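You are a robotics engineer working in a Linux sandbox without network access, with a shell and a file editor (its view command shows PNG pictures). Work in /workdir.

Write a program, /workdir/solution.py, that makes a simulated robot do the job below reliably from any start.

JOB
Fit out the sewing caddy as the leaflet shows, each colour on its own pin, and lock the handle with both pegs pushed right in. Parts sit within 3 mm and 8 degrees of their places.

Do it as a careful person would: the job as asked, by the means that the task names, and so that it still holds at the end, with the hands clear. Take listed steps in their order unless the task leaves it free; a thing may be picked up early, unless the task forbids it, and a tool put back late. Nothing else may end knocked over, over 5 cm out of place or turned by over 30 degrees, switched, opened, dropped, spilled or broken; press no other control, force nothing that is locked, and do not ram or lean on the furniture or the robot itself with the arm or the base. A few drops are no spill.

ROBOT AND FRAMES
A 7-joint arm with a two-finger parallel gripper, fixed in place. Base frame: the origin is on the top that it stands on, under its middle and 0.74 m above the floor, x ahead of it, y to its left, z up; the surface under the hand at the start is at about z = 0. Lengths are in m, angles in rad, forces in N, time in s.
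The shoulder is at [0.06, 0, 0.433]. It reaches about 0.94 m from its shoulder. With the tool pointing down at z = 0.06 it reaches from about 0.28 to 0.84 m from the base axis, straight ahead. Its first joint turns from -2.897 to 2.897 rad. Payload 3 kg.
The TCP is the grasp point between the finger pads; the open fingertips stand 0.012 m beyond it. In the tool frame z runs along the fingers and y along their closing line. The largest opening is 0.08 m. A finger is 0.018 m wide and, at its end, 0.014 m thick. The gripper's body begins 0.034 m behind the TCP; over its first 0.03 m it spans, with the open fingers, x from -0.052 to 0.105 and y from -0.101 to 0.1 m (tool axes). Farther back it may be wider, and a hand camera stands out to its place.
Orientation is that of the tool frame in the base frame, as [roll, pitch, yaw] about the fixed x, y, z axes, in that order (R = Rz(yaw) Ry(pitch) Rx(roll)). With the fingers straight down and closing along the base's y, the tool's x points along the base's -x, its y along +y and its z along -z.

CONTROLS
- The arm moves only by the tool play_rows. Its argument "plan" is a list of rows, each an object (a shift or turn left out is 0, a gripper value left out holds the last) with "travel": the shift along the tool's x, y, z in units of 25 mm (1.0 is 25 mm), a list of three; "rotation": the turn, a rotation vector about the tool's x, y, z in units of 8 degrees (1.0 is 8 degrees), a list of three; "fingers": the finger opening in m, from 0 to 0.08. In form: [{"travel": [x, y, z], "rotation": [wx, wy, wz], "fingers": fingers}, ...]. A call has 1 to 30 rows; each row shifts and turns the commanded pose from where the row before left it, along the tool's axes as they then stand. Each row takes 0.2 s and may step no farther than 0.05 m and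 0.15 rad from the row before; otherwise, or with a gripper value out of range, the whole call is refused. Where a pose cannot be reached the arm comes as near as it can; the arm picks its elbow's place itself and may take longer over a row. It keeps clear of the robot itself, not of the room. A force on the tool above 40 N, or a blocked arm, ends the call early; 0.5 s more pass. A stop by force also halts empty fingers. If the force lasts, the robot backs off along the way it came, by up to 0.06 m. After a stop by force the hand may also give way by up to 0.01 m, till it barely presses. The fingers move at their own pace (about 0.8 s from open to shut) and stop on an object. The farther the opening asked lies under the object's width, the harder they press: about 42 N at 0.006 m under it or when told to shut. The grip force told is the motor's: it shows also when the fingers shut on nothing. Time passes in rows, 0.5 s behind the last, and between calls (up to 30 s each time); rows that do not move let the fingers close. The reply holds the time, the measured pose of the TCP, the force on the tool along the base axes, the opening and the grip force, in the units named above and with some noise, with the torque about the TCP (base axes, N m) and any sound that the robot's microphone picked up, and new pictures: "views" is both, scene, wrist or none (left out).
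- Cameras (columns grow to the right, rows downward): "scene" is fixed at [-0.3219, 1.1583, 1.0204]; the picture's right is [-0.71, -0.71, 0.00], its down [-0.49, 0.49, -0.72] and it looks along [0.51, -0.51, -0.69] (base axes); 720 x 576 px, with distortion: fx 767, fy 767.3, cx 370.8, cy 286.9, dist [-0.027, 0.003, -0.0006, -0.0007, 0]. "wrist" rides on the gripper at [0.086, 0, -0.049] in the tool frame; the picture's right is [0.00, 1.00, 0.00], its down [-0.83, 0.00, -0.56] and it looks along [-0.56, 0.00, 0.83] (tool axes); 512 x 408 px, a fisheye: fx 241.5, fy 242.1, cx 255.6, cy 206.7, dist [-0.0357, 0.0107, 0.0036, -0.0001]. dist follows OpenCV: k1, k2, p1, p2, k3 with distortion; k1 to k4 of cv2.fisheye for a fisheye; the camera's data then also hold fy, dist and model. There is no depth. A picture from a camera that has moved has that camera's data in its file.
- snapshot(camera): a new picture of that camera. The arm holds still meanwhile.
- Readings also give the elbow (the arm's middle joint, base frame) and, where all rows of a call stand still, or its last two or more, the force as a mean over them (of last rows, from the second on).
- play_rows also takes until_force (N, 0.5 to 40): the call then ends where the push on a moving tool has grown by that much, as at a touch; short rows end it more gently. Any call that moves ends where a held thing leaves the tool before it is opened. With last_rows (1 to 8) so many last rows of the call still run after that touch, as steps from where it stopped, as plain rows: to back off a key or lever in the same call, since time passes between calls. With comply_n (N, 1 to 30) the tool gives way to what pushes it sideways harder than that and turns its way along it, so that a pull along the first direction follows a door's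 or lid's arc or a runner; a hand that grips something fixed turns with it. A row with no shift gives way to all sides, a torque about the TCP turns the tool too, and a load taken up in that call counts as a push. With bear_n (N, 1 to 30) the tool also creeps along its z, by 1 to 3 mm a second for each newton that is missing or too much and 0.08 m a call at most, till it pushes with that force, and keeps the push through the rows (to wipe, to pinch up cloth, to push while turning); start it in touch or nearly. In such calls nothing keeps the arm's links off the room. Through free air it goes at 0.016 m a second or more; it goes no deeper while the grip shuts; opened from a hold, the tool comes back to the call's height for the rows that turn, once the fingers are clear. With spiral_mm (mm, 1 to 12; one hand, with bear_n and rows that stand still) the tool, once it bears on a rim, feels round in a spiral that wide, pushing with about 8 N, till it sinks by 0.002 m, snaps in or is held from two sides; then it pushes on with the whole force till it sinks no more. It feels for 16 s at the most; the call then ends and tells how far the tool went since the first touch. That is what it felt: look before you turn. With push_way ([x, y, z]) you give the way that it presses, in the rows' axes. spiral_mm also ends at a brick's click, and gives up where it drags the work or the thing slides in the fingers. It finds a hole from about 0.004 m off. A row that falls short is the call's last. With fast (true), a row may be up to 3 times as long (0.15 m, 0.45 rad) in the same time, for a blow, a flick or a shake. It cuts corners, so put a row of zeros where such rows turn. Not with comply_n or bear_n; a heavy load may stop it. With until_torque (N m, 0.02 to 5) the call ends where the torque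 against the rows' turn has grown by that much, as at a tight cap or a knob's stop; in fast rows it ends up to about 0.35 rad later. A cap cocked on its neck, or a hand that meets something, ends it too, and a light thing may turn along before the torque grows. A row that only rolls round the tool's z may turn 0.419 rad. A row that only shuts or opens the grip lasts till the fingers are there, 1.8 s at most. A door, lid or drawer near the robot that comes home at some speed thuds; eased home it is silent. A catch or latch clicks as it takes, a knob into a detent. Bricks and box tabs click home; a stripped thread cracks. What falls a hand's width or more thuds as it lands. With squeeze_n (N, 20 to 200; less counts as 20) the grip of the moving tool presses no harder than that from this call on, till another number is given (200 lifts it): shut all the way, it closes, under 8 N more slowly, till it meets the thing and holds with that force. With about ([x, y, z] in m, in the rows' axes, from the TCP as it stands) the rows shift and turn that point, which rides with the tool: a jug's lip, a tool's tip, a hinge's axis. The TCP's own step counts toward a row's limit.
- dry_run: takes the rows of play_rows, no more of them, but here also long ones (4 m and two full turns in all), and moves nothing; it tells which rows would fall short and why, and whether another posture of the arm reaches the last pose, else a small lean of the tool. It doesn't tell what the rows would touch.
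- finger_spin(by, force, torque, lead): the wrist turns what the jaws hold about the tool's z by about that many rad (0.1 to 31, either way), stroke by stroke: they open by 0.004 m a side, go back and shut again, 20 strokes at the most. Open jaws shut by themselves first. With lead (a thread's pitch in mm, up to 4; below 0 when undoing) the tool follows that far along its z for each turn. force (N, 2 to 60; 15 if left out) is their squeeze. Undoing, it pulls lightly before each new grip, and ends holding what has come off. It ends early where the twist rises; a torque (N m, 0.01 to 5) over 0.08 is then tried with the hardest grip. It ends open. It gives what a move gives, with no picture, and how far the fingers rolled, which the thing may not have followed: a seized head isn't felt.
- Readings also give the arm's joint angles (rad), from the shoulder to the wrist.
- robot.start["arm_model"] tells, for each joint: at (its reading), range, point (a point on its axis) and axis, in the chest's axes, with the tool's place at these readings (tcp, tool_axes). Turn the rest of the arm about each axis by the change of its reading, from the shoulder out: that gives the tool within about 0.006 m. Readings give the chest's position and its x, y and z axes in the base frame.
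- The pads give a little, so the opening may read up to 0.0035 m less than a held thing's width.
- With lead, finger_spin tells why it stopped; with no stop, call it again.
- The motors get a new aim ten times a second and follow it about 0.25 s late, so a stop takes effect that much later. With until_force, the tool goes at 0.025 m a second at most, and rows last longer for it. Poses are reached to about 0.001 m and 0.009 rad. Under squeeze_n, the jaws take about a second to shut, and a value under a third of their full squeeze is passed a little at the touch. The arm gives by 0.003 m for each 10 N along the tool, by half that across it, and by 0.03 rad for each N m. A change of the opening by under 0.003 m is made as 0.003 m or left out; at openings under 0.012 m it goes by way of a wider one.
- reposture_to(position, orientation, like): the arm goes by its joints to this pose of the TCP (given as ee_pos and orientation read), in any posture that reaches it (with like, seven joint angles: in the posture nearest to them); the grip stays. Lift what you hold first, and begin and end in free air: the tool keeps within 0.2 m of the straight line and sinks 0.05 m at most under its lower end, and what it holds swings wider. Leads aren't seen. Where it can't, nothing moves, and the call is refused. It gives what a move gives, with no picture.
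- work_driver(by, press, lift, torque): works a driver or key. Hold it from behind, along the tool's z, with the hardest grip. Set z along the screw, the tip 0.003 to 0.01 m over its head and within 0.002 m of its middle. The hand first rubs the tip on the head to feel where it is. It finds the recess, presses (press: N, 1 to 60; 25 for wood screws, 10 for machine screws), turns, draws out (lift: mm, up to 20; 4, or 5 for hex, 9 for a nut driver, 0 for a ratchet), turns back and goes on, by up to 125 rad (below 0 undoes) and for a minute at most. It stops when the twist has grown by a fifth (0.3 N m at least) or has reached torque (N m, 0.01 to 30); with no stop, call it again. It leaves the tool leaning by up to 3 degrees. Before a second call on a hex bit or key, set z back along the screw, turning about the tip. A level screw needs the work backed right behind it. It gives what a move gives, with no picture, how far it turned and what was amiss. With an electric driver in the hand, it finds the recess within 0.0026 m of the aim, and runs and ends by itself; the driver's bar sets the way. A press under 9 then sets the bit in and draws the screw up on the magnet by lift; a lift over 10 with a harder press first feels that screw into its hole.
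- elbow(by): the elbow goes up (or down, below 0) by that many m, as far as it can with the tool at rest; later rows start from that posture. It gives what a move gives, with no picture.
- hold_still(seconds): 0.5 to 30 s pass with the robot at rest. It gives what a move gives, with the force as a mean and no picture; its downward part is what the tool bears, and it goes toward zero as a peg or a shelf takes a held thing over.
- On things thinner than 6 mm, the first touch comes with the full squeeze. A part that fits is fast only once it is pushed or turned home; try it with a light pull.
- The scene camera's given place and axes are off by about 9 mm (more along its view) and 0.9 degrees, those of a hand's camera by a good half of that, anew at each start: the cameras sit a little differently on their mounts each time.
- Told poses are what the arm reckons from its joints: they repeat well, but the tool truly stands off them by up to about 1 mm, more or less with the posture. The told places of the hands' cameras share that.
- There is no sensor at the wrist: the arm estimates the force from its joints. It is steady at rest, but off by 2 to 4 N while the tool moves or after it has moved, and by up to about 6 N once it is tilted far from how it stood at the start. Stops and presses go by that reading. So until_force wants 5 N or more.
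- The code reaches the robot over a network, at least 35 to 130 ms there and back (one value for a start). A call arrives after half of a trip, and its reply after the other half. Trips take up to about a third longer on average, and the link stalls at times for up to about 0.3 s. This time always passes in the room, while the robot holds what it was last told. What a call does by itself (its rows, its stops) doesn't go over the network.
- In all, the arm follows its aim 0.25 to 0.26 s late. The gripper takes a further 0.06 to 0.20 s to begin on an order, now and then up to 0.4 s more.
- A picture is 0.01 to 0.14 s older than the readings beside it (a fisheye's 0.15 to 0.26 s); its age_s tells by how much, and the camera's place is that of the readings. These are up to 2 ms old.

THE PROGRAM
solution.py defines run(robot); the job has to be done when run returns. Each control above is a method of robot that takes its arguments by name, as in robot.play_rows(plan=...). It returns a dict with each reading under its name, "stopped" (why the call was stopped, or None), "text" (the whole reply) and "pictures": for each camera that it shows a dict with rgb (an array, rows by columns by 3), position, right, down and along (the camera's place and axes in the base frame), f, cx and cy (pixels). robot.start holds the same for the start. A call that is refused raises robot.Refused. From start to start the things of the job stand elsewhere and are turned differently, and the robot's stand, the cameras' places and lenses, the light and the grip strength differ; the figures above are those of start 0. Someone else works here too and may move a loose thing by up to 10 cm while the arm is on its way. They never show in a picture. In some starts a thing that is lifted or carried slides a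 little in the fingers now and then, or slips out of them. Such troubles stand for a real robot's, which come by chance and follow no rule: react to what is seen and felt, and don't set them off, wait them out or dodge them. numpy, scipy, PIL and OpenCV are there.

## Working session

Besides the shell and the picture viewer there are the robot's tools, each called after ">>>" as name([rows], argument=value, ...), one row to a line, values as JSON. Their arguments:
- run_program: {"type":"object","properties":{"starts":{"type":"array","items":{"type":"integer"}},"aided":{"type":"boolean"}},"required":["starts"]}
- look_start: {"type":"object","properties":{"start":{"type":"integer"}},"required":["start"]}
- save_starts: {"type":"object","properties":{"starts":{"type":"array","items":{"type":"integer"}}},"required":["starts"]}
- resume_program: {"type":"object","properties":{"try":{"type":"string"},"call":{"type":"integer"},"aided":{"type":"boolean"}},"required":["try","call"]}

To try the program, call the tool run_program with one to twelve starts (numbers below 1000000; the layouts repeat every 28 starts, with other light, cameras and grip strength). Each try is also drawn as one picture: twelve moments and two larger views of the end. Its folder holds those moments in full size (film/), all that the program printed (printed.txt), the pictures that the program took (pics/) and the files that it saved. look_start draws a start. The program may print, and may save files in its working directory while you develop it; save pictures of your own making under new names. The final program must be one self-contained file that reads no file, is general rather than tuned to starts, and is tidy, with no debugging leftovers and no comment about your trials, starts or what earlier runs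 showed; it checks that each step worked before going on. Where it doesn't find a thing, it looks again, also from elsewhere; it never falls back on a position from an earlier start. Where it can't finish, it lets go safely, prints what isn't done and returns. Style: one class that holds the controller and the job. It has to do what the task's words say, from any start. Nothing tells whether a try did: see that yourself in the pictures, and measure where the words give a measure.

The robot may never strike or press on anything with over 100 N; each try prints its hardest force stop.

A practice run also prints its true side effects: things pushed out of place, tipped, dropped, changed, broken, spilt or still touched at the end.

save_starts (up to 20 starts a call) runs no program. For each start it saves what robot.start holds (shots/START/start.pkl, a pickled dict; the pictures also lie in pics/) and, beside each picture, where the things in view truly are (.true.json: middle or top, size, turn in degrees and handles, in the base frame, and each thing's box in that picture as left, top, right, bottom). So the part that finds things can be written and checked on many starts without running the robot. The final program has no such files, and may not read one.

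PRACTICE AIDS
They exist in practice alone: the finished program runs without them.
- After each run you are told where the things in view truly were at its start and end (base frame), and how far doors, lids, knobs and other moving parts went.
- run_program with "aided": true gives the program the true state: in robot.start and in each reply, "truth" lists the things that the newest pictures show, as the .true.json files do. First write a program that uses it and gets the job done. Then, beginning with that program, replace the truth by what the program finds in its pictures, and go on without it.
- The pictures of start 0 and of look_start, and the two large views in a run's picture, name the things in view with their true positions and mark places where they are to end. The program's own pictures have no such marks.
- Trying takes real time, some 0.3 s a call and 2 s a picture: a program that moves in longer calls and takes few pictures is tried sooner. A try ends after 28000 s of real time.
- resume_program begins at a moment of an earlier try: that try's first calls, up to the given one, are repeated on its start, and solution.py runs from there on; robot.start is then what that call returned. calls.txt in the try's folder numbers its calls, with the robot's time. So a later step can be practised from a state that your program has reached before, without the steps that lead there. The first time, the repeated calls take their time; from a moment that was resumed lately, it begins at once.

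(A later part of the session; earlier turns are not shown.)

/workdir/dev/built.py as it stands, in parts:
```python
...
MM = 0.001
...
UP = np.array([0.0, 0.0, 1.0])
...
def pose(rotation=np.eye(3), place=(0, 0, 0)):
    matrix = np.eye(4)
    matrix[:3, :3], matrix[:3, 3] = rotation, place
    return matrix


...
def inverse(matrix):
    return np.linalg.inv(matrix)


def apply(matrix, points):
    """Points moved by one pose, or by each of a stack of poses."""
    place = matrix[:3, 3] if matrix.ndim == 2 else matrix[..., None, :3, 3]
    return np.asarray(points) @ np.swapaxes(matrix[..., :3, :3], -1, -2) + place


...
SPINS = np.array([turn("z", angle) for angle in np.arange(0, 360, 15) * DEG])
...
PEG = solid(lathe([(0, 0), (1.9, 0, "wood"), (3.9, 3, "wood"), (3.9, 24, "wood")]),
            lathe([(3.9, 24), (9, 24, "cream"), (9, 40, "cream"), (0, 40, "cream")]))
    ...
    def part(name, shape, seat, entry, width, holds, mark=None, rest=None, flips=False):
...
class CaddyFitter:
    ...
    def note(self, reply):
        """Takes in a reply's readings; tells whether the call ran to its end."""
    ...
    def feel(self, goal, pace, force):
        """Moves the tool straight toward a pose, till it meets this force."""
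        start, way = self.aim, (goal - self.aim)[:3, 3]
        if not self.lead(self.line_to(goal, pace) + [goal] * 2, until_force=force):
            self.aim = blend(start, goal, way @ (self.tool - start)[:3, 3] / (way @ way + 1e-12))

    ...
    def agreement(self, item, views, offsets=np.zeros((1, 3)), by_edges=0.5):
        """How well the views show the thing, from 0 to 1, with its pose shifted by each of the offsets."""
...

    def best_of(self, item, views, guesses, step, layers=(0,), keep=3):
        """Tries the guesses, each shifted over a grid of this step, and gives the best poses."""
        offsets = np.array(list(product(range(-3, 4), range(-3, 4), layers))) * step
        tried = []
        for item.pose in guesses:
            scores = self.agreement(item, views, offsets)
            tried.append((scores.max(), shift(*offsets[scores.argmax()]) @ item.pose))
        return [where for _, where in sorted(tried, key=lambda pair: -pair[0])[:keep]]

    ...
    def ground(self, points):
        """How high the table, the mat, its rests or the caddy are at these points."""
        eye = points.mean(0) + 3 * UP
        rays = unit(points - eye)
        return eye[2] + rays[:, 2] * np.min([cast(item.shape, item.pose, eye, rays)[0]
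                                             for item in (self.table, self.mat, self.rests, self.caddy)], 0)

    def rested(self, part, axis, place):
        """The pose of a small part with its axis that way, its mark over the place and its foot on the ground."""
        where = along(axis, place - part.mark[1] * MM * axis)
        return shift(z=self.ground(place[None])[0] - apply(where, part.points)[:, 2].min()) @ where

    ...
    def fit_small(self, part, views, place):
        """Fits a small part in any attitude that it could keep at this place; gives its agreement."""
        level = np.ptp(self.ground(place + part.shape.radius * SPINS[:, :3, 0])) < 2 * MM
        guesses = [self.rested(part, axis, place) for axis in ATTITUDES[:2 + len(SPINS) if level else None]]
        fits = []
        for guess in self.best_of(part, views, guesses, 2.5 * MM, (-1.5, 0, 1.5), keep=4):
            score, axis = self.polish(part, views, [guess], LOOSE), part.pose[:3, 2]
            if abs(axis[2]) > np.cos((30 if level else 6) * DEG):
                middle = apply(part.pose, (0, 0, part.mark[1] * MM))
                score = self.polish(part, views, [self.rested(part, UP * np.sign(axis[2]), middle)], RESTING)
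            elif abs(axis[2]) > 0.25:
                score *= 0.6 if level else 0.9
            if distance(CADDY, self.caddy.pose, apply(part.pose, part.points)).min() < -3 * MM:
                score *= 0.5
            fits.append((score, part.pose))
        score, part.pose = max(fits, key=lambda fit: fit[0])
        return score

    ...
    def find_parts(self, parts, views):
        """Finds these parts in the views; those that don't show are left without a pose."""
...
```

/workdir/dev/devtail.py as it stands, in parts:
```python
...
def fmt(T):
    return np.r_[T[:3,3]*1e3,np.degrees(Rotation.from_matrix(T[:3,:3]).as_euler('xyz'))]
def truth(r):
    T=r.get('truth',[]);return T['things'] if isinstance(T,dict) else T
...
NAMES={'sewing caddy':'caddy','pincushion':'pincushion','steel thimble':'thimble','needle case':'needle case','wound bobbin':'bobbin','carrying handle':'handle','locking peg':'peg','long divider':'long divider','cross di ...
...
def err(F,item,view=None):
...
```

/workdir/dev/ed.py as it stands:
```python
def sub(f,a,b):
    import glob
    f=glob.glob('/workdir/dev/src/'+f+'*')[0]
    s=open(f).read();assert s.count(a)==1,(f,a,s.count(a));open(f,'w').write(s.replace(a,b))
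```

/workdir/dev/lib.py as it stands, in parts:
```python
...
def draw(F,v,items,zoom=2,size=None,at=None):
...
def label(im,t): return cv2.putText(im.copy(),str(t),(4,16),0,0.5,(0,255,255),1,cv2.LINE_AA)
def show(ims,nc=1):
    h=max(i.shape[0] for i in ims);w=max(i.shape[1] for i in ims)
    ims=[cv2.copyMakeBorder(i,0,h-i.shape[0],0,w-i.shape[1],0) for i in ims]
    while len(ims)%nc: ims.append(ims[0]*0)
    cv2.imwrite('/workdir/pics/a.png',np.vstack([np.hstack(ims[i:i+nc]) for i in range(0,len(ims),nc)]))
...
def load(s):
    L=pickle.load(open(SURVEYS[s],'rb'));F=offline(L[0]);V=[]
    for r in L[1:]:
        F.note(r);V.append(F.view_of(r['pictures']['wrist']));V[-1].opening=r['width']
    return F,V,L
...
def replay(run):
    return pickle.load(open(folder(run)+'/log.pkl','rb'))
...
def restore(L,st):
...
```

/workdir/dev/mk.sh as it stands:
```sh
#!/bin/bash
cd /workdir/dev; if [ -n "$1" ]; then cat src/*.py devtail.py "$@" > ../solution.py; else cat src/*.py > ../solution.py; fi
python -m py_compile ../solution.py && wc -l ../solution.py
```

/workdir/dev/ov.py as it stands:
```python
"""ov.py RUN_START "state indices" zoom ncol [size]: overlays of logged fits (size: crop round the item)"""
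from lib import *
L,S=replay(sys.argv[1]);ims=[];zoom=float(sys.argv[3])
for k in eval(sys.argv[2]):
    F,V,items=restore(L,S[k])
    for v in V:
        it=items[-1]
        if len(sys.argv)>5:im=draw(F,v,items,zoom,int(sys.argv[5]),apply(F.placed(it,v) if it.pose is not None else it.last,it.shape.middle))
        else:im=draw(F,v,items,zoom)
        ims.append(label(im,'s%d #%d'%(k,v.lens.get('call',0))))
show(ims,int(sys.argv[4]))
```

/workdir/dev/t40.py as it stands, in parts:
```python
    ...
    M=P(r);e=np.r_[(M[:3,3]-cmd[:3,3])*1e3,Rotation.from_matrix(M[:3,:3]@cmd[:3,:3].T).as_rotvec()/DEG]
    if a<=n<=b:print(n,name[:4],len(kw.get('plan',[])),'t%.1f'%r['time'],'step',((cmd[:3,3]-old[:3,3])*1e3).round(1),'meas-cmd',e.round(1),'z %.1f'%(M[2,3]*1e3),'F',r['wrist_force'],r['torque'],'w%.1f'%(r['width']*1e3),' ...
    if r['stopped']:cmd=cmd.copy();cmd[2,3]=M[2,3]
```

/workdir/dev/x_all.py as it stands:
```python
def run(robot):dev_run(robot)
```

View /workdir/pics/a.png

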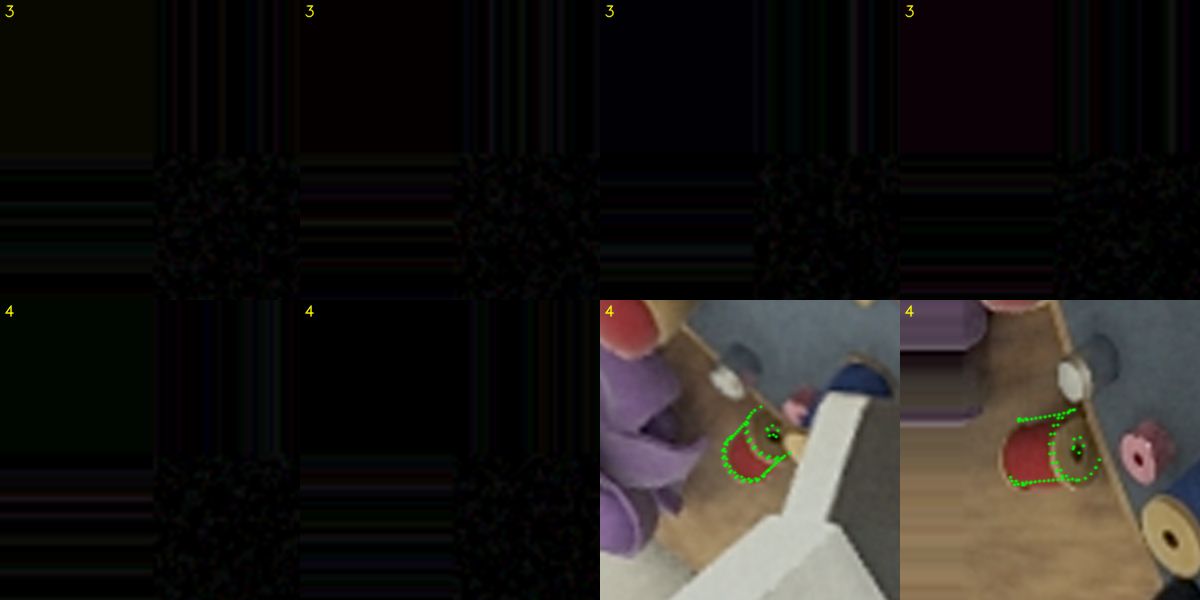

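```bash
cd /workdir/dev; python - <<'E'
from ed import sub
sub('42_','''        level = np.ptp(self.ground(place + part.shape.radius * SPINS[:, :3, 0])) < 2 * MM
''','''        rough = [self.rested(part, axis, place) for axis in [UP, *SPINS[::3, :3, 0]]]
        place = apply(self.best_of(part, views, rough, 6 * MM, keep=1, by_edges=0.2)[0], (0, 0, part.mark[1] * MM))
        level = np.ptp(self.ground(place + part.shape.radius * SPINS[:, :3, 0])) < 2 * MM
''')
sub('42_','layers=(0,), keep=3):','layers=(0,), keep=3, by_edges=0.5):')
sub('42_','''            scores = self.agreement(item, views, offsets)
            tried''','''            scores = self.agreement(item, views, offsets, by_edges)
            tried''')
E
cat > t59.py <<'E'
from lib import *
ims=[]
for run,ks in (('024_64',(3,4)),('024_76',None)):
  L,S=replay(run)
  for k,s in enumerate(S):
    if s['tag']=='find' and (ks and k in ks or not ks and s['items'] in([16],[21])):
        F,V,items=restore(L,s);p=items[0];t=time.time()
        F.find_parts([p],V);print(run,k,p.name,len(V),p.pose is not None and '%.2f'%F.agreement(p,V)[0],err(F,p),p.pose is not None and p.pose[:3,2],'%.1f'%(time.time()-t))
        if len(V)==4 and p.pose is not None and p.shape is not PEG:ims+=[label(draw(F,v,[p],4,300),k) for v in V[:4]]
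show(ims[:8],4)
E
OMP_NUM_THREADS=1 python t59.py
```

```text
024_64 3 red reel 4 0.39 err[ 0.33  0.25 -0.69] tilt 90/90 [ 1.   -0.02 -0.  ] 10.5
024_64 4 red reel 10 0.39 err[ 0.07  0.39 -1.3 ] tilt 89/90 [ 1.   -0.02  0.02] 15.1
024_76 3 thimble 4 0.40 err[-1.14  0.67 -1.69] tilt 98/92 [ 0.95 -0.27 -0.14] 5.1
024_76 11 peg 10 0.31 err[ 1.34 -1.11 -1.31] tilt 92/175 [-0.99  0.14 -0.04] 15.0
```

View /workdir/pics/a.png

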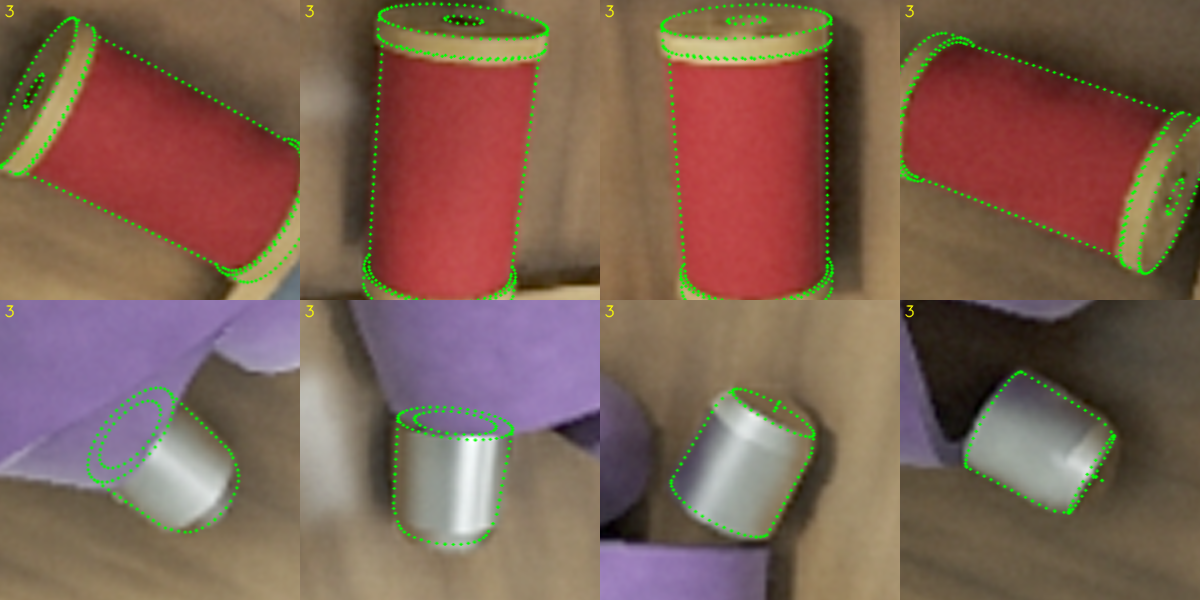

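```bash
cd /workdir/dev; ./mk.sh x_all.py; cut -c1-400 /tmp/fake0.txt
```

```text
1587 ../solution.py
```

>>> run_program(starts=[21,22,24,25,26,27], aided=true)

```text
start 21: the program ran to its end; ended at 1340 s after 479 calls; force stops 0; side effects: none; picture: runs/027_start21/film.png
truly, at the start (base frame, m): sewing caddy middle [0.51, -0.23, 0.042], turned -180.0 degrees; long divider middle [0.51, -0.385, 0.027], turned -180.0 degrees; cross divider middle [0.785, -0.325, 0.027], turned -90.0 degrees; cross divider middle [0.725, -0.325, 0.027], turned -90.0 degrees; red cotton reel middle [0.18, -0.232, 0.035], turned -109.0 degrees; orange cotton reel middle [0.322, -0.207, 0.035], turned -36.0 degrees; yellow cotton reel middle [0.244, -0.336, 0.035], turned -124.0 degrees; green cotton reel middle [0.363, 0.011, 0.026], turned 73.0 degrees; blue cotton reel middle [0.235, -0.24, 0.035], turned -180.0 degrees; purple cotton reel middle [0.302, -0.338, 0.035], turned 165.0 degrees; wound bobbin middle [0.162, -0.292, 0.015], turned -151.0 degrees; pincushion middle [0.194, -0.165, 0.038], turned -180.0 degrees; needle case middle [0.17, -0.381, 0.046], turned -180.0 degrees; steel thimble middle [0.178, -0.335, 0.021], turned -87.0 degrees; carrying handle middle [0.848, -0.279, 0.072], turned -90.0 degrees; locking peg middle [0.752, -0.201, 0.018], turned -145.0 degrees
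truly, at the end (base frame, m): sewing caddy middle [0.51, -0.23, 0.042], turned -180.0 degrees; long divider middle [0.51, -0.23, 0.047], turned -180.0 degrees; cross divider middle [0.552, -0.231, 0.047], turned 90.0 degrees; cross divider middle [0.468, -0.231, 0.047], turned -90.0 degrees; red cotton reel middle [0.613, -0.273, 0.055], turned -65.0 degrees; orange cotton reel middle [0.574, -0.273, 0.055], turned 144.0 degrees; yellow cotton reel middle [0.529, -0.272, 0.055], turned 56.0 degrees; green cotton reel middle [0.491, -0.273, 0.055], turned -151.0 degrees; blue cotton reel middle [0.446, -0.273, 0.055], turned 12.0 degrees; purple cotton reel middle [0.409, -0.273, 0.055], turned -122.0 degrees; wound bobbin middle [0.162, -0.292, 0.015], turned -151.0 degrees; pincushion middle [0.592, -0.188, 0.058], turned -105.0 degrees; needle case middle [0.203, -0.545, 0.02], turned 97.0 degrees; steel thimble middle [0.489, -0.188, 0.067], turned -166.0 degrees; carrying handle middle [0.508, -0.404, 0.072], turned -180.0 degrees; locking peg middle [0.753, -0.201, 0.018], turned -145.0 degrees
Trying again: the needle case slipped out of the fingers.
Trying again: there is no way to grasp the needle case.
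Trying again: there is no way to grasp the needle case.
Trying again: there is no way to grasp the needle case.
Trying again: there is no way to grasp the needle case.
Trying again: there is no way to grasp the needle case.
Trying again: there is no way to grasp the needle case.
Trying again: there is no way to grasp the needle case.
Trying again: there is no way to grasp the needle case.
Giving up: no attempt is left.
Not fitted: needle case, bobbin, handle, peg, peg.

start 22: the program ran to its end; ended at 1857 s after 750 calls; force stops 0; side effects: none; picture: runs/027_start22/film.png
truly, at the start (base frame, m): sewing caddy middle [0.5, -0.228, 0.042], turned 180.0 degrees; long divider middle [0.5, -0.383, 0.027], turned 180.0 degrees; cross divider middle [0.775, -0.323, 0.027], turned -90.0 degrees; cross divider middle [0.715, -0.323, 0.027], turned -90.0 degrees; red cotton reel middle [0.225, -0.313, 0.035], turned -180.0 degrees; orange cotton reel middle [0.283, -0.113, 0.035], turned 148.0 degrees; yellow cotton reel middle [0.216, -0.365, 0.035], turned 146.0 degrees; green cotton reel middle [0.351, -0.039, 0.026], turned 27.0 degrees; blue cotton reel middle [0.225, -0.238, 0.035], turned -180.0 degrees; purple cotton reel middle [0.271, -0.381, 0.035], turned -9.0 degrees; wound bobbin middle [0.16, -0.243, 0.015], turned -180.0 degrees; pincushion middle [0.185, -0.163, 0.038], turned 180.0 degrees; needle case middle [0.143, -0.33, 0.046], turned 130.0 degrees; steel thimble middle [0.173, -0.281, 0.021], turned -74.0 degrees; carrying handle middle [0.838, -0.278, 0.072], turned -90.0 degrees; locking peg middle [0.741, -0.085, 0.009], turned -65.0 degrees
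truly, at the end (base frame, m): sewing caddy middle [0.499, -0.228, 0.042], turned 180.0 degrees; long divider middle [0.499, -0.229, 0.047], turned 180.0 degrees; cross divider middle [0.542, -0.229, 0.047], turned 90.0 degrees; cross divider middle [0.458, -0.229, 0.047], turned -90.0 degrees; red cotton reel middle [0.602, -0.271, 0.055], turned -15.0 degrees; orange cotton reel middle [0.563, -0.271, 0.055], turned -168.0 degrees; yellow cotton reel middle [0.518, -0.271, 0.055], turned -64.0 degrees; green cotton reel middle [0.48, -0.271, 0.055], turned 176.0 degrees; blue cotton reel middle [0.436, -0.272, 0.055], turned -120.0 degrees; purple cotton reel middle [0.398, -0.271, 0.055], turned 140.0 degrees; wound bobbin middle [0.417, -0.186, 0.065], turned 90.0 degrees; pincushion middle [0.582, -0.187, 0.058], turned -90.0 degrees; needle case middle [0.518, -0.186, 0.066], turned 25.0 degrees; steel thimble middle [0.479, -0.186, 0.067], turned -165.0 degrees; carrying handle middle [0.499, -0.228, 0.088], turned 0.0 degrees; locking peg middle [0.647, -0.228, 0.045], turned 0.0 degrees
Trying again: the long divider cannot be got at.
Trying again: there is no way to grasp the peg.
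Trying again: there is no way to grasp the peg.
Trying again: the peg cannot be got at.
Trying again: the peg cannot be got at.
Trying again: the peg cannot be got at.
The caddy is fitted out and its handle locked.

start 24: the program ran to its end; ended at 816 s after 268 calls; force stops 0; side effects: none; picture: runs/027_start24/film.png
truly, at the start (base frame, m): sewing caddy middle [0.246, 0.438, 0.038], turned -8.0 degrees; long divider middle [0.433, 0.5, 0.027], turned -90.0 degrees; cross divider middle [0.373, 0.775, 0.027], turned 0.0 degrees; cross divider middle [0.373, 0.715, 0.027], turned 0.0 degrees; red cotton reel middle [0.384, 0.235, 0.035], turned 69.0 degrees; orange cotton reel middle [0.302, 0.285, 0.035], turned -174.0 degrees; yellow cotton reel middle [0.441, 0.205, 0.035], turned 51.0 degrees; green cotton reel middle [0.363, 0.29, 0.035], turned -90.0 degrees; blue cotton reel middle [0.26, 0.1, 0.014], turned -3.0 degrees; purple cotton reel middle [0.429, 0.292, 0.035], turned 22.0 degrees; wound bobbin middle [0.289, 0.183, 0.015], turned -9.0 degrees; pincushion middle [0.213, 0.185, 0.038], turned -90.0 degrees; needle case middle [0.428, 0.16, 0.046], turned -90.0 degrees; steel thimble middle [0.374, 0.16, 0.021], turned -41.0 degrees; carrying handle middle [0.328, 0.838, 0.072], turned 0.0 degrees; locking peg middle [0.159, 0.729, 0.013], turned 177.0 degrees
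truly, at the end (base frame, m): sewing caddy middle [0.245, 0.438, 0.038], turned -8.0 degrees; long divider middle [0.245, 0.438, 0.043], turned -8.0 degrees; cross divider middle [0.204, 0.444, 0.041], turned -98.0 degrees; cross divider middle [0.287, 0.432, 0.045], turned -98.0 degrees; red cotton reel middle [0.15, 0.495, 0.047], turned 165.0 degrees; orange cotton reel middle [0.188, 0.489, 0.048], turned -92.0 degrees; yellow cotton reel middle [0.232, 0.484, 0.05], turned -32.0 degrees; green cotton reel middle [0.269, 0.478, 0.052], turned 159.0 degrees; blue cotton reel middle [0.261, 0.099, 0.014], turned -3.0 degrees; purple cotton reel middle [0.429, 0.291, 0.035], turned 22.0 degrees; wound bobbin middle [0.289, 0.182, 0.015], turned -8.0 degrees; pincushion middle [0.213, 0.184, 0.038], turned -90.0 degrees; needle case middle [0.428, 0.159, 0.046], turned -90.0 degrees; steel thimble middle [0.374, 0.159, 0.021], turned -41.0 degrees; carrying handle middle [0.454, 0.519, 0.072], turned -90.0 degrees; locking peg middle [0.158, 0.727, 0.013], turned 177.0 degrees
Trying again: there is no clear way for the arm.
Trying again: there is no clear way for the arm.
Trying again: there is no clear way for the arm.
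Trying again: there is no clear way for the arm.
Trying again: there is no clear way for the arm.
Trying again: there is no clear way for the arm.
Trying again: there is no clear way for the arm.
Trying again: the arm was held up.
Trying again: there is no clear way for the arm.
Giving up: no attempt is left.
Not fitted: blue reel, purple reel, pincushion, thimble, needle case, bobbin, handle, peg, peg.

start 25: the program ran to its end; ended at 1835 s after 801 calls; force stops 0; side effects: none; picture: runs/027_start25/film.png
truly, at the start (base frame, m): sewing caddy middle [0.523, -0.207, 0.042], turned -84.0 degrees; long divider middle [0.5, -0.383, 0.027], turned 180.0 degrees; cross divider middle [0.775, -0.323, 0.027], turned -90.0 degrees; cross divider middle [0.715, -0.323, 0.027], turned -90.0 degrees; red cotton reel middle [0.241, -0.292, 0.035], turned -156.0 degrees; orange cotton reel middle [0.368, -0.293, 0.035], turned -145.0 degrees; yellow cotton reel middle [0.245, -0.391, 0.035], turned -101.0 degrees; green cotton reel middle [0.388, -0.05, 0.026], turned -88.0 degrees; blue cotton reel middle [0.254, -0.24, 0.035], turned -86.0 degrees; purple cotton reel middle [0.29, -0.388, 0.035], turned 180.0 degrees; wound bobbin middle [0.144, -0.271, 0.015], turned 95.0 degrees; pincushion middle [0.185, -0.163, 0.038], turned 180.0 degrees; needle case middle [0.094, -0.359, 0.011], turned 91.0 degrees; steel thimble middle [0.16, -0.308, 0.021], turned 180.0 degrees; carrying handle middle [0.838, -0.278, 0.072], turned -90.0 degrees; locking peg middle [0.721, -0.164, 0.026], turned 0.0 degrees
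truly, at the end (base frame, m): sewing caddy middle [0.522, -0.207, 0.042], turned -84.0 degrees; long divider middle [0.522, -0.207, 0.047], turned 96.0 degrees; cross divider middle [0.518, -0.165, 0.047], turned -175.0 degrees; cross divider middle [0.527, -0.248, 0.047], turned 6.0 degrees; red cotton reel middle [0.555, -0.101, 0.055], turned 180.0 degrees; orange cotton reel middle [0.558, -0.139, 0.055], turned -95.0 degrees; yellow cotton reel middle [0.563, -0.184, 0.055], turned 24.0 degrees; green cotton reel middle [0.567, -0.221, 0.055], turned 23.0 degrees; blue cotton reel middle [0.572, -0.266, 0.055], turned -170.0 degrees; purple cotton reel middle [0.575, -0.303, 0.055], turned 155.0 degrees; wound bobbin middle [0.489, -0.294, 0.065], turned 175.0 degrees; pincushion middle [0.474, -0.129, 0.058], turned -115.0 degrees; needle case middle [0.48, -0.193, 0.066], turned -80.0 degrees; steel thimble middle [0.483, -0.232, 0.067], turned 156.0 degrees; carrying handle middle [0.522, -0.206, 0.088], turned -84.0 degrees; locking peg middle [0.537, -0.353, 0.045], turned -84.0 degrees
Trying again: the long divider cannot be got at.
Trying again: the long divider cannot be got at.
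Trying again: the arm cannot take up that posture.
Trying again: the needle case does not go in.
Not fitted: pincushion, handle, peg.

start 26: the program ran to its end; ended at 346 s after 160 calls; force stops 1, the hardest at 52 N; side effects: none; picture: runs/027_start26/film.png
truly, at the start (base frame, m): sewing caddy middle [0.5, -0.228, 0.042], turned 180.0 degrees; long divider middle [0.5, -0.383, 0.027], turned 180.0 degrees; cross divider middle [0.775, -0.323, 0.027], turned -90.0 degrees; cross divider middle [0.715, -0.323, 0.027], turned -90.0 degrees; red cotton reel middle [0.205, -0.302, 0.035], turned 138.0 degrees; orange cotton reel middle [0.35, -0.093, 0.026], turned -6.0 degrees; yellow cotton reel middle [0.225, -0.388, 0.035], turned -180.0 degrees; green cotton reel middle [0.313, -0.239, 0.035], turned -165.0 degrees; blue cotton reel middle [0.226, -0.218, 0.035], turned -11.0 degrees; purple cotton reel middle [0.276, -0.385, 0.035], turned 108.0 degrees; wound bobbin middle [0.16, -0.243, 0.015], turned -180.0 degrees; pincushion middle [0.185, -0.163, 0.038], turned 180.0 degrees; needle case middle [0.093, -0.393, 0.011], turned 88.0 degrees; steel thimble middle [0.121, -0.294, 0.01], turned -87.0 degrees; carrying handle middle [0.838, -0.278, 0.072], turned -90.0 degrees; locking peg middle [0.719, -0.128, 0.018], turned 24.0 degrees
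truly, at the end (base frame, m): sewing caddy middle [0.5, -0.228, 0.042], turned 180.0 degrees; long divider middle [0.5, -0.229, 0.061], turned 179.0 degrees; cross divider middle [0.775, -0.323, 0.027], turned -90.0 degrees; cross divider middle [0.715, -0.323, 0.027], turned -90.0 degrees; red cotton reel middle [0.205, -0.302, 0.035], turned 138.0 degrees; orange cotton reel middle [0.35, -0.093, 0.026], turned -6.0 degrees; yellow cotton reel middle [0.225, -0.388, 0.035], turned 180.0 degrees; green cotton reel middle [0.313, -0.239, 0.035], turned -165.0 degrees; blue cotton reel middle [0.226, -0.218, 0.035], turned -11.0 degrees; purple cotton reel middle [0.276, -0.385, 0.035], turned 108.0 degrees; wound bobbin middle [0.16, -0.243, 0.015], turned 180.0 degrees; pincushion middle [0.185, -0.163, 0.038], turned 180.0 degrees; needle case middle [0.093, -0.393, 0.011], turned 88.0 degrees; steel thimble middle [0.121, -0.294, 0.01], turned -87.0 degrees; carrying handle middle [0.838, -0.278, 0.072], turned -90.0 degrees; locking peg middle [0.72, -0.128, 0.018], turned 24.0 degrees
Giving up: no attempt is left.
Not fitted: long divider, cross divider, cross divider, red reel, orange reel, yellow reel, green reel, blue reel, purple reel, pincushion, thimble, needle case, bobbin, handle, peg, peg.

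start 27: the program ran to its end; ended at 854 s after 353 calls; force stops 0; side effects: none; picture: runs/027_start27/film.png
truly, at the start (base frame, m): sewing caddy middle [0.5, -0.228, 0.042], turned 180.0 degrees; long divider middle [0.5, -0.383, 0.027], turned 180.0 degrees; cross divider middle [0.775, -0.323, 0.027], turned -90.0 degrees; cross divider middle [0.715, -0.323, 0.027], turned -90.0 degrees; red cotton reel middle [0.237, -0.343, 0.035], turned -163.0 degrees; orange cotton reel middle [0.296, -0.119, 0.035], turned 139.0 degrees; yellow cotton reel middle [0.19, -0.401, 0.035], turned 78.0 degrees; green cotton reel middle [0.319, -0.345, 0.035], turned 177.0 degrees; blue cotton reel middle [0.225, -0.238, 0.035], turned 180.0 degrees; purple cotton reel middle [0.274, -0.248, 0.035], turned 153.0 degrees; wound bobbin middle [0.16, -0.243, 0.015], turned 180.0 degrees; pincushion middle [0.185, -0.163, 0.038], turned 180.0 degrees; needle case middle [0.093, -0.329, 0.011], turned -90.0 degrees; steel thimble middle [0.178, -0.313, 0.021], turned 51.0 degrees; carrying handle middle [0.838, -0.278, 0.072], turned -90.0 degrees; locking peg middle [0.743, -0.11, 0.018], turned 1.0 degrees
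truly, at the end (base frame, m): sewing caddy middle [0.5, -0.228, 0.042], turned 180.0 degrees; long divider middle [0.5, -0.228, 0.047], turned 0.0 degrees; cross divider middle [0.542, -0.229, 0.047], turned 90.0 degrees; cross divider middle [0.458, -0.228, 0.047], turned -90.0 degrees; red cotton reel middle [0.602, -0.271, 0.055], turned 17.0 degrees; orange cotton reel middle [0.564, -0.271, 0.055], turned -11.0 degrees; yellow cotton reel middle [0.519, -0.271, 0.055], turned -132.0 degrees; green cotton reel middle [0.482, -0.271, 0.055], turned -94.0 degrees; blue cotton reel middle [0.224, -0.24, 0.035], turned 178.0 degrees; purple cotton reel middle [0.274, -0.248, 0.035], turned 153.0 degrees; wound bobbin middle [0.16, -0.243, 0.015], turned 180.0 degrees; pincushion middle [0.185, -0.163, 0.038], turned 180.0 degrees; needle case middle [0.093, -0.329, 0.011], turned -90.0 degrees; steel thimble middle [0.178, -0.313, 0.021], turned 51.0 degrees; carrying handle middle [0.5, -0.403, 0.072], turned 0.0 degrees; locking peg middle [0.743, -0.11, 0.018], turned 1.0 degrees
Trying again: the long divider cannot be got at.
Trying again: the long divider cannot be got at.
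Trying again: the long divider cannot be got at.
Trying again: the long divider cannot be got at.
Trying again: the long divider cannot be got at.
Trying again: the arm was held up.
Trying again: there is no clear way for the arm.
Trying again: there is no clear way for the arm.
Trying again: there is no clear way for the arm.
Trying again: there is no clear way for the arm.
Trying again: there is no clear way for the arm.
Trying again: there is no clear way for the arm.
Trying again: there is no clear way for the arm.
Trying again: there is no clear way for the arm.
Giving up: no attempt is left.
Not fitted: blue reel, purple reel, pincushion, thimble, needle case, bobbin, handle, peg, peg.
```

```bash
cd /workdir/dev
cut -c1-330 /tmp/fake0.txt; echo; grep -v "track caddy" ../runs/027_start26/trace.txt | cut -c1-150 | sed -n '18,60p'
```

```text
19 fitted 16 calls 515 looks 112 t 904 cpu 199 | handle 1+2.0(t40)+1.8+e7; DOWN [-60  35] t0; thimble 1+4.7(t45)+1.5+e8; DOWN [278  34] t12 |  | Trying again: there is no clear way for the arm. / The caddy is fitted out and its handle locked.
12 fitted 14 calls 482 looks 108 t 839 cpu 650 | handle 1+2.0(t40)+1.8+e7; DOWN [ 0 35] t0; thimble 1+2.7(t45)+7.4+e14; DOWN [ 160 -136] t106; thimble 1+1.1(t20)+2.9+e18; DOWN [ 176 -127] t22 |  | Trying again: there is no way to grasp the peg.
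20 fitted 14 calls 462 looks 102 t 803 cpu 298 | handle 0+0.6(t20)+0.5+e7; DOWN [ 0 35] t0; thimble 1+5.7(t40)+0.9+e10; DOWN [-282 -161] t22 |  | Trying again: there is no way to grasp the peg.
23 fitted 16 calls 546 looks 118 t 958 cpu 242 | handle 0+1.0(t10)+0.1+e7; DOWN [-20  35] t0; thimble 1+3.7(t48)+6.0+e17; DOWN [-300 -156] t106; thimble 1+2.3(t30)+3.4+e16; DOWN [-301  -63] t12 |  | The caddy is fitted out and its handle locked.
15 fitted 16 calls 496 looks 110 t 866 cpu 157 | handle 0+1.1(t10)+0.1+e7; DOWN [-20  35] t0; bobbin 0+8.8(t18)+5.5+e0 | {'bobbin insert:tips/caddy': -1.5} | The caddy is fitted out and its handle locked.
3 fitted 16 calls 510 looks 112 t 895 cpu 254 | handle 1+2.0(t40)+1.8+e7; DOWN [-60  35] t0; peg 3+0.9(t2)+1.1+e7; DOWN [310 -28] t90 |  | The caddy is fitted out and its handle locked.
11 fitted 14 calls 458 looks 102 t 796 cpu 458 | handle 1+2.0(t40)+1.8+e7; DOWN [-60  35] t0; thimble 1+3.8(t37)+0.9+e12; DOWN [-284 -147] t22 |  | Trying again: there is no way to grasp the peg.
14 fitted 16 calls 530 looks 116 t 923 cpu 181 | handle 0+0.7(t10)+0.1+e7; DOWN [-60  35] t0; green reel 0+4.4(t38)+1.9+e8; DOWN [-323  -87] t9 |  | The caddy is fitted out and its handle locked.
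7 fitted 14 calls 454 looks 98 t 798 cpu 324 | tour 9; DOWN [-20  35] t0; thimble 1+1.9(t26)+3.4+e8; DOWN [-301 -183] t12 |  | Trying again: there is no way to grasp the peg.
9 fitted 16 calls 517 looks 112 t 914 cpu 132 | handle 1+1.9(t40)+1.8+e7; DOWN [-60  35] t0; DOWN [260 -85] t90 |  | Trying again: there is no clear way for the arm. / The caddy is fitted out and its handle locked.
5 fitted 16 calls 484 looks 106 t 850 cpu 111 | handle 0+1.0(t10)+0.1+e7; DOWN [-20  35] t0 |  | The caddy is fitted out and its handle locked.
8 fitted 16 calls 504 looks 110 t 875 cpu 123 | handle 0+1.0(t10)+0.1+e7; DOWN [-20  35] t0 |  | The caddy is fitted out and its handle locked.
17 fitted 16 calls 555 looks 122 t 972 cpu 200 | handle 0+1.0(t10)+0.1+e7; DOWN [-20  35] t0; peg 3+3.0(t18)+3.7+e7; DOWN [297 -15] t90; peg 3+0.1(t4)+1.1+e7; DOWN [290 -28] t90 | {'peg down:tips/mat': -0.5} | The caddy is fitted out and its handle locked.
0 fitted 16 calls 486 looks 106 t 855 cpu 140 | handle 1+2.0(t40)+1.8+e7; DOWN [-60  35] t0; peg 1+3.3(t6)+2.5+e0 |  | The caddy is fitted out and its handle locked.

      peg 0.37 err[-0.6 -0.   1. ] tilt 95/9
== long divider #35 t58 s2
  plan long divider cpu 2 cost 2.9 hold [  0.   0.  35. 180.   0.   0.] pick cost 2.9 tilt 7 errand 0.0
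  take long divider #35 t58 s3
    track long divider  0.59 err[ 0.6 -0.2  0.1] tilt 0/0 dyaw -0.0 s4
    width 5.4 force 28.0
  insert long divider #43 t103 s5
    track long divider held 0.57 err[-1.1  0.2  1.4] tilt 1/0 dyaw -0.2 s7
    track long divider held 0.59 err[-0.3 -0.4  0.9] tilt 0/0 dyaw -0.2 s9
      #51 play_rows stopped in row 12: the force on the tool changed by as much as was ask  F [-1.3, -0.8, -1.1]
      #53 play_rows stopped in row 5: the force on the tool changed by as much as was aske  F [-1.1, -1.6, 0.6]
      #55 play_rows stopped in row 6: the force on the tool changed by as much as was aske  F [-1.4, -0.3, 0.5]
      #57 play_rows stopped in row 9: the force on the tool passed its limit at 52 N (the   F [-1.0, 0.1, 2.1]
    release #57 t140 off [ 1.6 12.2  0.2] F [-1.0, 0.1, 2.1]
    seat long divider 0.52 [0.6 7.1 0.5] err[-1.9 -0.3 -7.4] tilt 0/7 dyaw -0.0 s11
  -> False cpu 7
== long divider #63 t152 s12
  press long divider #63 t152 s13
      #68 play_rows stopped in row 6: the force on the tool changed by as much as was aske  F [-1.8, -2.9, 0.7]
    seat long divider 0.47 [ 0.8 26.3  0.5] err[-2.4  0.1 11.8] tilt 0/7 dyaw -0.4 s15
  -> False cpu 3
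== long divider #75 t175 s16
  press long divider #75 t175 s17
      #80 play_rows stopped in row 20: the force on the tool changed by as much as was ask  F [-1.9, -0.4, -0.2]
    seat long divider 0.50 [1.4 8.4 1.1] err[-1.7  0.1 -6.2] tilt 1/7 dyaw 0.4 s19
  -> False cpu 3
== long divider #87 t202 s20
  press long divider #87 t202 s21
      #92 play_rows stopped in row 8: the force on the tool changed by as much as was aske  F [-1.1, -2.1, 0.3]
    seat long divider 0.52 [1.2 8.5 0.9] err[-1.8  0.1 -6. ] tilt 1/7 dyaw 0.4 s23
  -> False cpu 3
== long divider #99 t226 s24
  press long divider #99 t226 s25
      #104 play_rows stopped in row 9: the force on the tool changed by as much as was aske  F [-3.5, 0.5, 2.9]
    seat long divider 0.53 [1.2 8.6 0.8] err[-1.9  0.1 -5.9] tilt 1/7 dyaw 0.4 s27
  -> False cpu 3
== long divider #111 t249 s28
  press long divider #111 t249 s29
      #116 play_rows stopped in row 6: the force on the tool changed by as much as was aske  F [-5.0, -0.8, 7.7]
    seat long divider 0.52 [1.2 8.5 1. ] err[-0.9  0.9 -6. ] tilt 1/7 dyaw 0.2 s31
  -> False cpu 2
== long divider #123 t272 s32
  press long divider #123 t272 s33
```

```bash
cd /workdir/dev; cat t40.py; python ov.py 027_26 "[9,11,19]" 1.3 3; cat > t60.py <<'E'
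from lib import *
L,S=replay(sys.argv[1]);F,V,items=restore(L,S[int(sys.argv[2])]);p=items[0];hold=p.pose.copy()
for n in range(int(sys.argv[3]),int(sys.argv[4])):
    r=L[n][2];p.held=False;F.note(r);W=inverse(F.caddy.pose@p.seat)@F.tool@hold
    T=[t for t in truth(r) if NAMES.get(t['name'])==p.name] if r.get('pictures') else []
    print(n,len(L[n][1].get('plan',[])),L[n][1].get('until_force'),fmt(W).round(1),r['wrist_force'],r['torque'],round(r['width']*1e3,1),(r['stopped'] or '')[:20],T and (T[0]['centre'],T[0]['tilt']) or '')
E
python t60.py 027_26 9 49 61
```

```text
from lib import *
L,S=replay(sys.argv[1]);a,b=int(sys.argv[2]),int(sys.argv[3])
P=lambda r:pose(Rotation.from_euler('xyz',r['orientation']).as_matrix(),r['ee_pos'])
cmd=P(L[0][2])
for n,(name,kw,r) in enumerate(L):
    if 'ee_pos' not in r or n==0:continue
    old=cmd
    if name=='reposture_to':cmd=pose(Rotation.from_euler('xyz',kw['orientation']).as_matrix(),kw['position'])
    else:
        for row in kw['plan']:cmd=cmd@twist(np.r_[np.array(row.get('travel',[0,0,0]))*.025,np.array(row.get('rotation',[0,0,0]))*8*DEG])
    M=P(r);e=np.r_[(M[:3,3]-cmd[:3,3])*1e3,Rotation.from_matrix(M[:3,:3]@cmd[:3,:3].T).as_rotvec()/DEG]
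    if a<=n<=b:print(n,name[:4],len(kw.get('plan',[])),'t%.1f'%r['time'],'step',((cmd[:3,3]-old[:3,3])*1e3).round(1),'meas-cmd',e.round(1),'z %.1f'%(M[2,3]*1e3),'F',r['wrist_force'],r['torque'],'w%.1f'%(r['width']*1e3),'STOP' if r['stopped'] else '')
    if r['stopped']:cmd=cmd.copy();cmd[2,3]=M[2,3]
49 2 None [ 0.2  0.1 34.3  0.1 -0.4 -0.1] [0.9, -1.2, 0.3] [0.07, 0.01, 0.12] 5.4  ([0.501, -0.228, 0.081], 0)
50 3 None [ 0.1 -0.1 33.2  0.1 -0.4 -0.1] [-1.3, 0.8, 0.1] [-0.12, -0.24, 0.09] 5.4  
51 25 8 [ 0.5  0.3 18.7  0.1 -0.2 -0.1] [-1.3, -0.8, -1.1] [0.03, -0.19, 0.02] 5.4 stopped in row 12: t 
52 26 None [-0.5  0.4 16.1 -0.  -0.1 -0.1] [-2.2, -1.8, -0.8] [0.23, -0.36, 0.06] 5.4  
53 16 12 [-1.   0.7 15.5  0.1 -0.1 -0.1] [-1.1, -1.6, 0.6] [0.1, -0.21, -0.02] 5.4 stopped in row 5: th 
54 26 None [-0.9 -0.2 15.3 -0.  -0.1 -0. ] [-2.6, 0.7, 4.6] [0.14, -0.17, -0.02] 5.4  
55 15 18 [-1.   0.  14.9  0.1 -0.1 -0.1] [-1.4, -0.3, 0.5] [0.14, -0.12, -0.07] 5.4 stopped in row 6: th 
56 26 None [-1.   0.1 14.8 -0.   0.  -0. ] [0.1, 0.9, 6.5] [0.09, 0.19, -0.02] 5.4  
57 16 24 [-1.7  0.4 12.2  0.1  0.2 -0.1] [-1.0, 0.1, 2.1] [-0.08, -0.3, -0.18] 5.6 stopped in row 9: th 
58 1 None [-1.6  0.3 11.5  0.1  0.2 -0.1] [-0.9, -2.3, -0.5] [0.2, -0.15, -0.11] 11.5  
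59 12 None [-1.8  0.5 51.9  0.1  0.2 -0.1] [-0.2, -1.2, -1.7] [0.06, -0.06, 0.08] 11.5  
60 2 None [-1.8  0.5 51.8  0.1  0.2 -0.1] [-0.3, -1.2, -1.8] [0.06, -0.07, 0.09] 11.5  ([0.503, -0.228, 0.062], 7)
```

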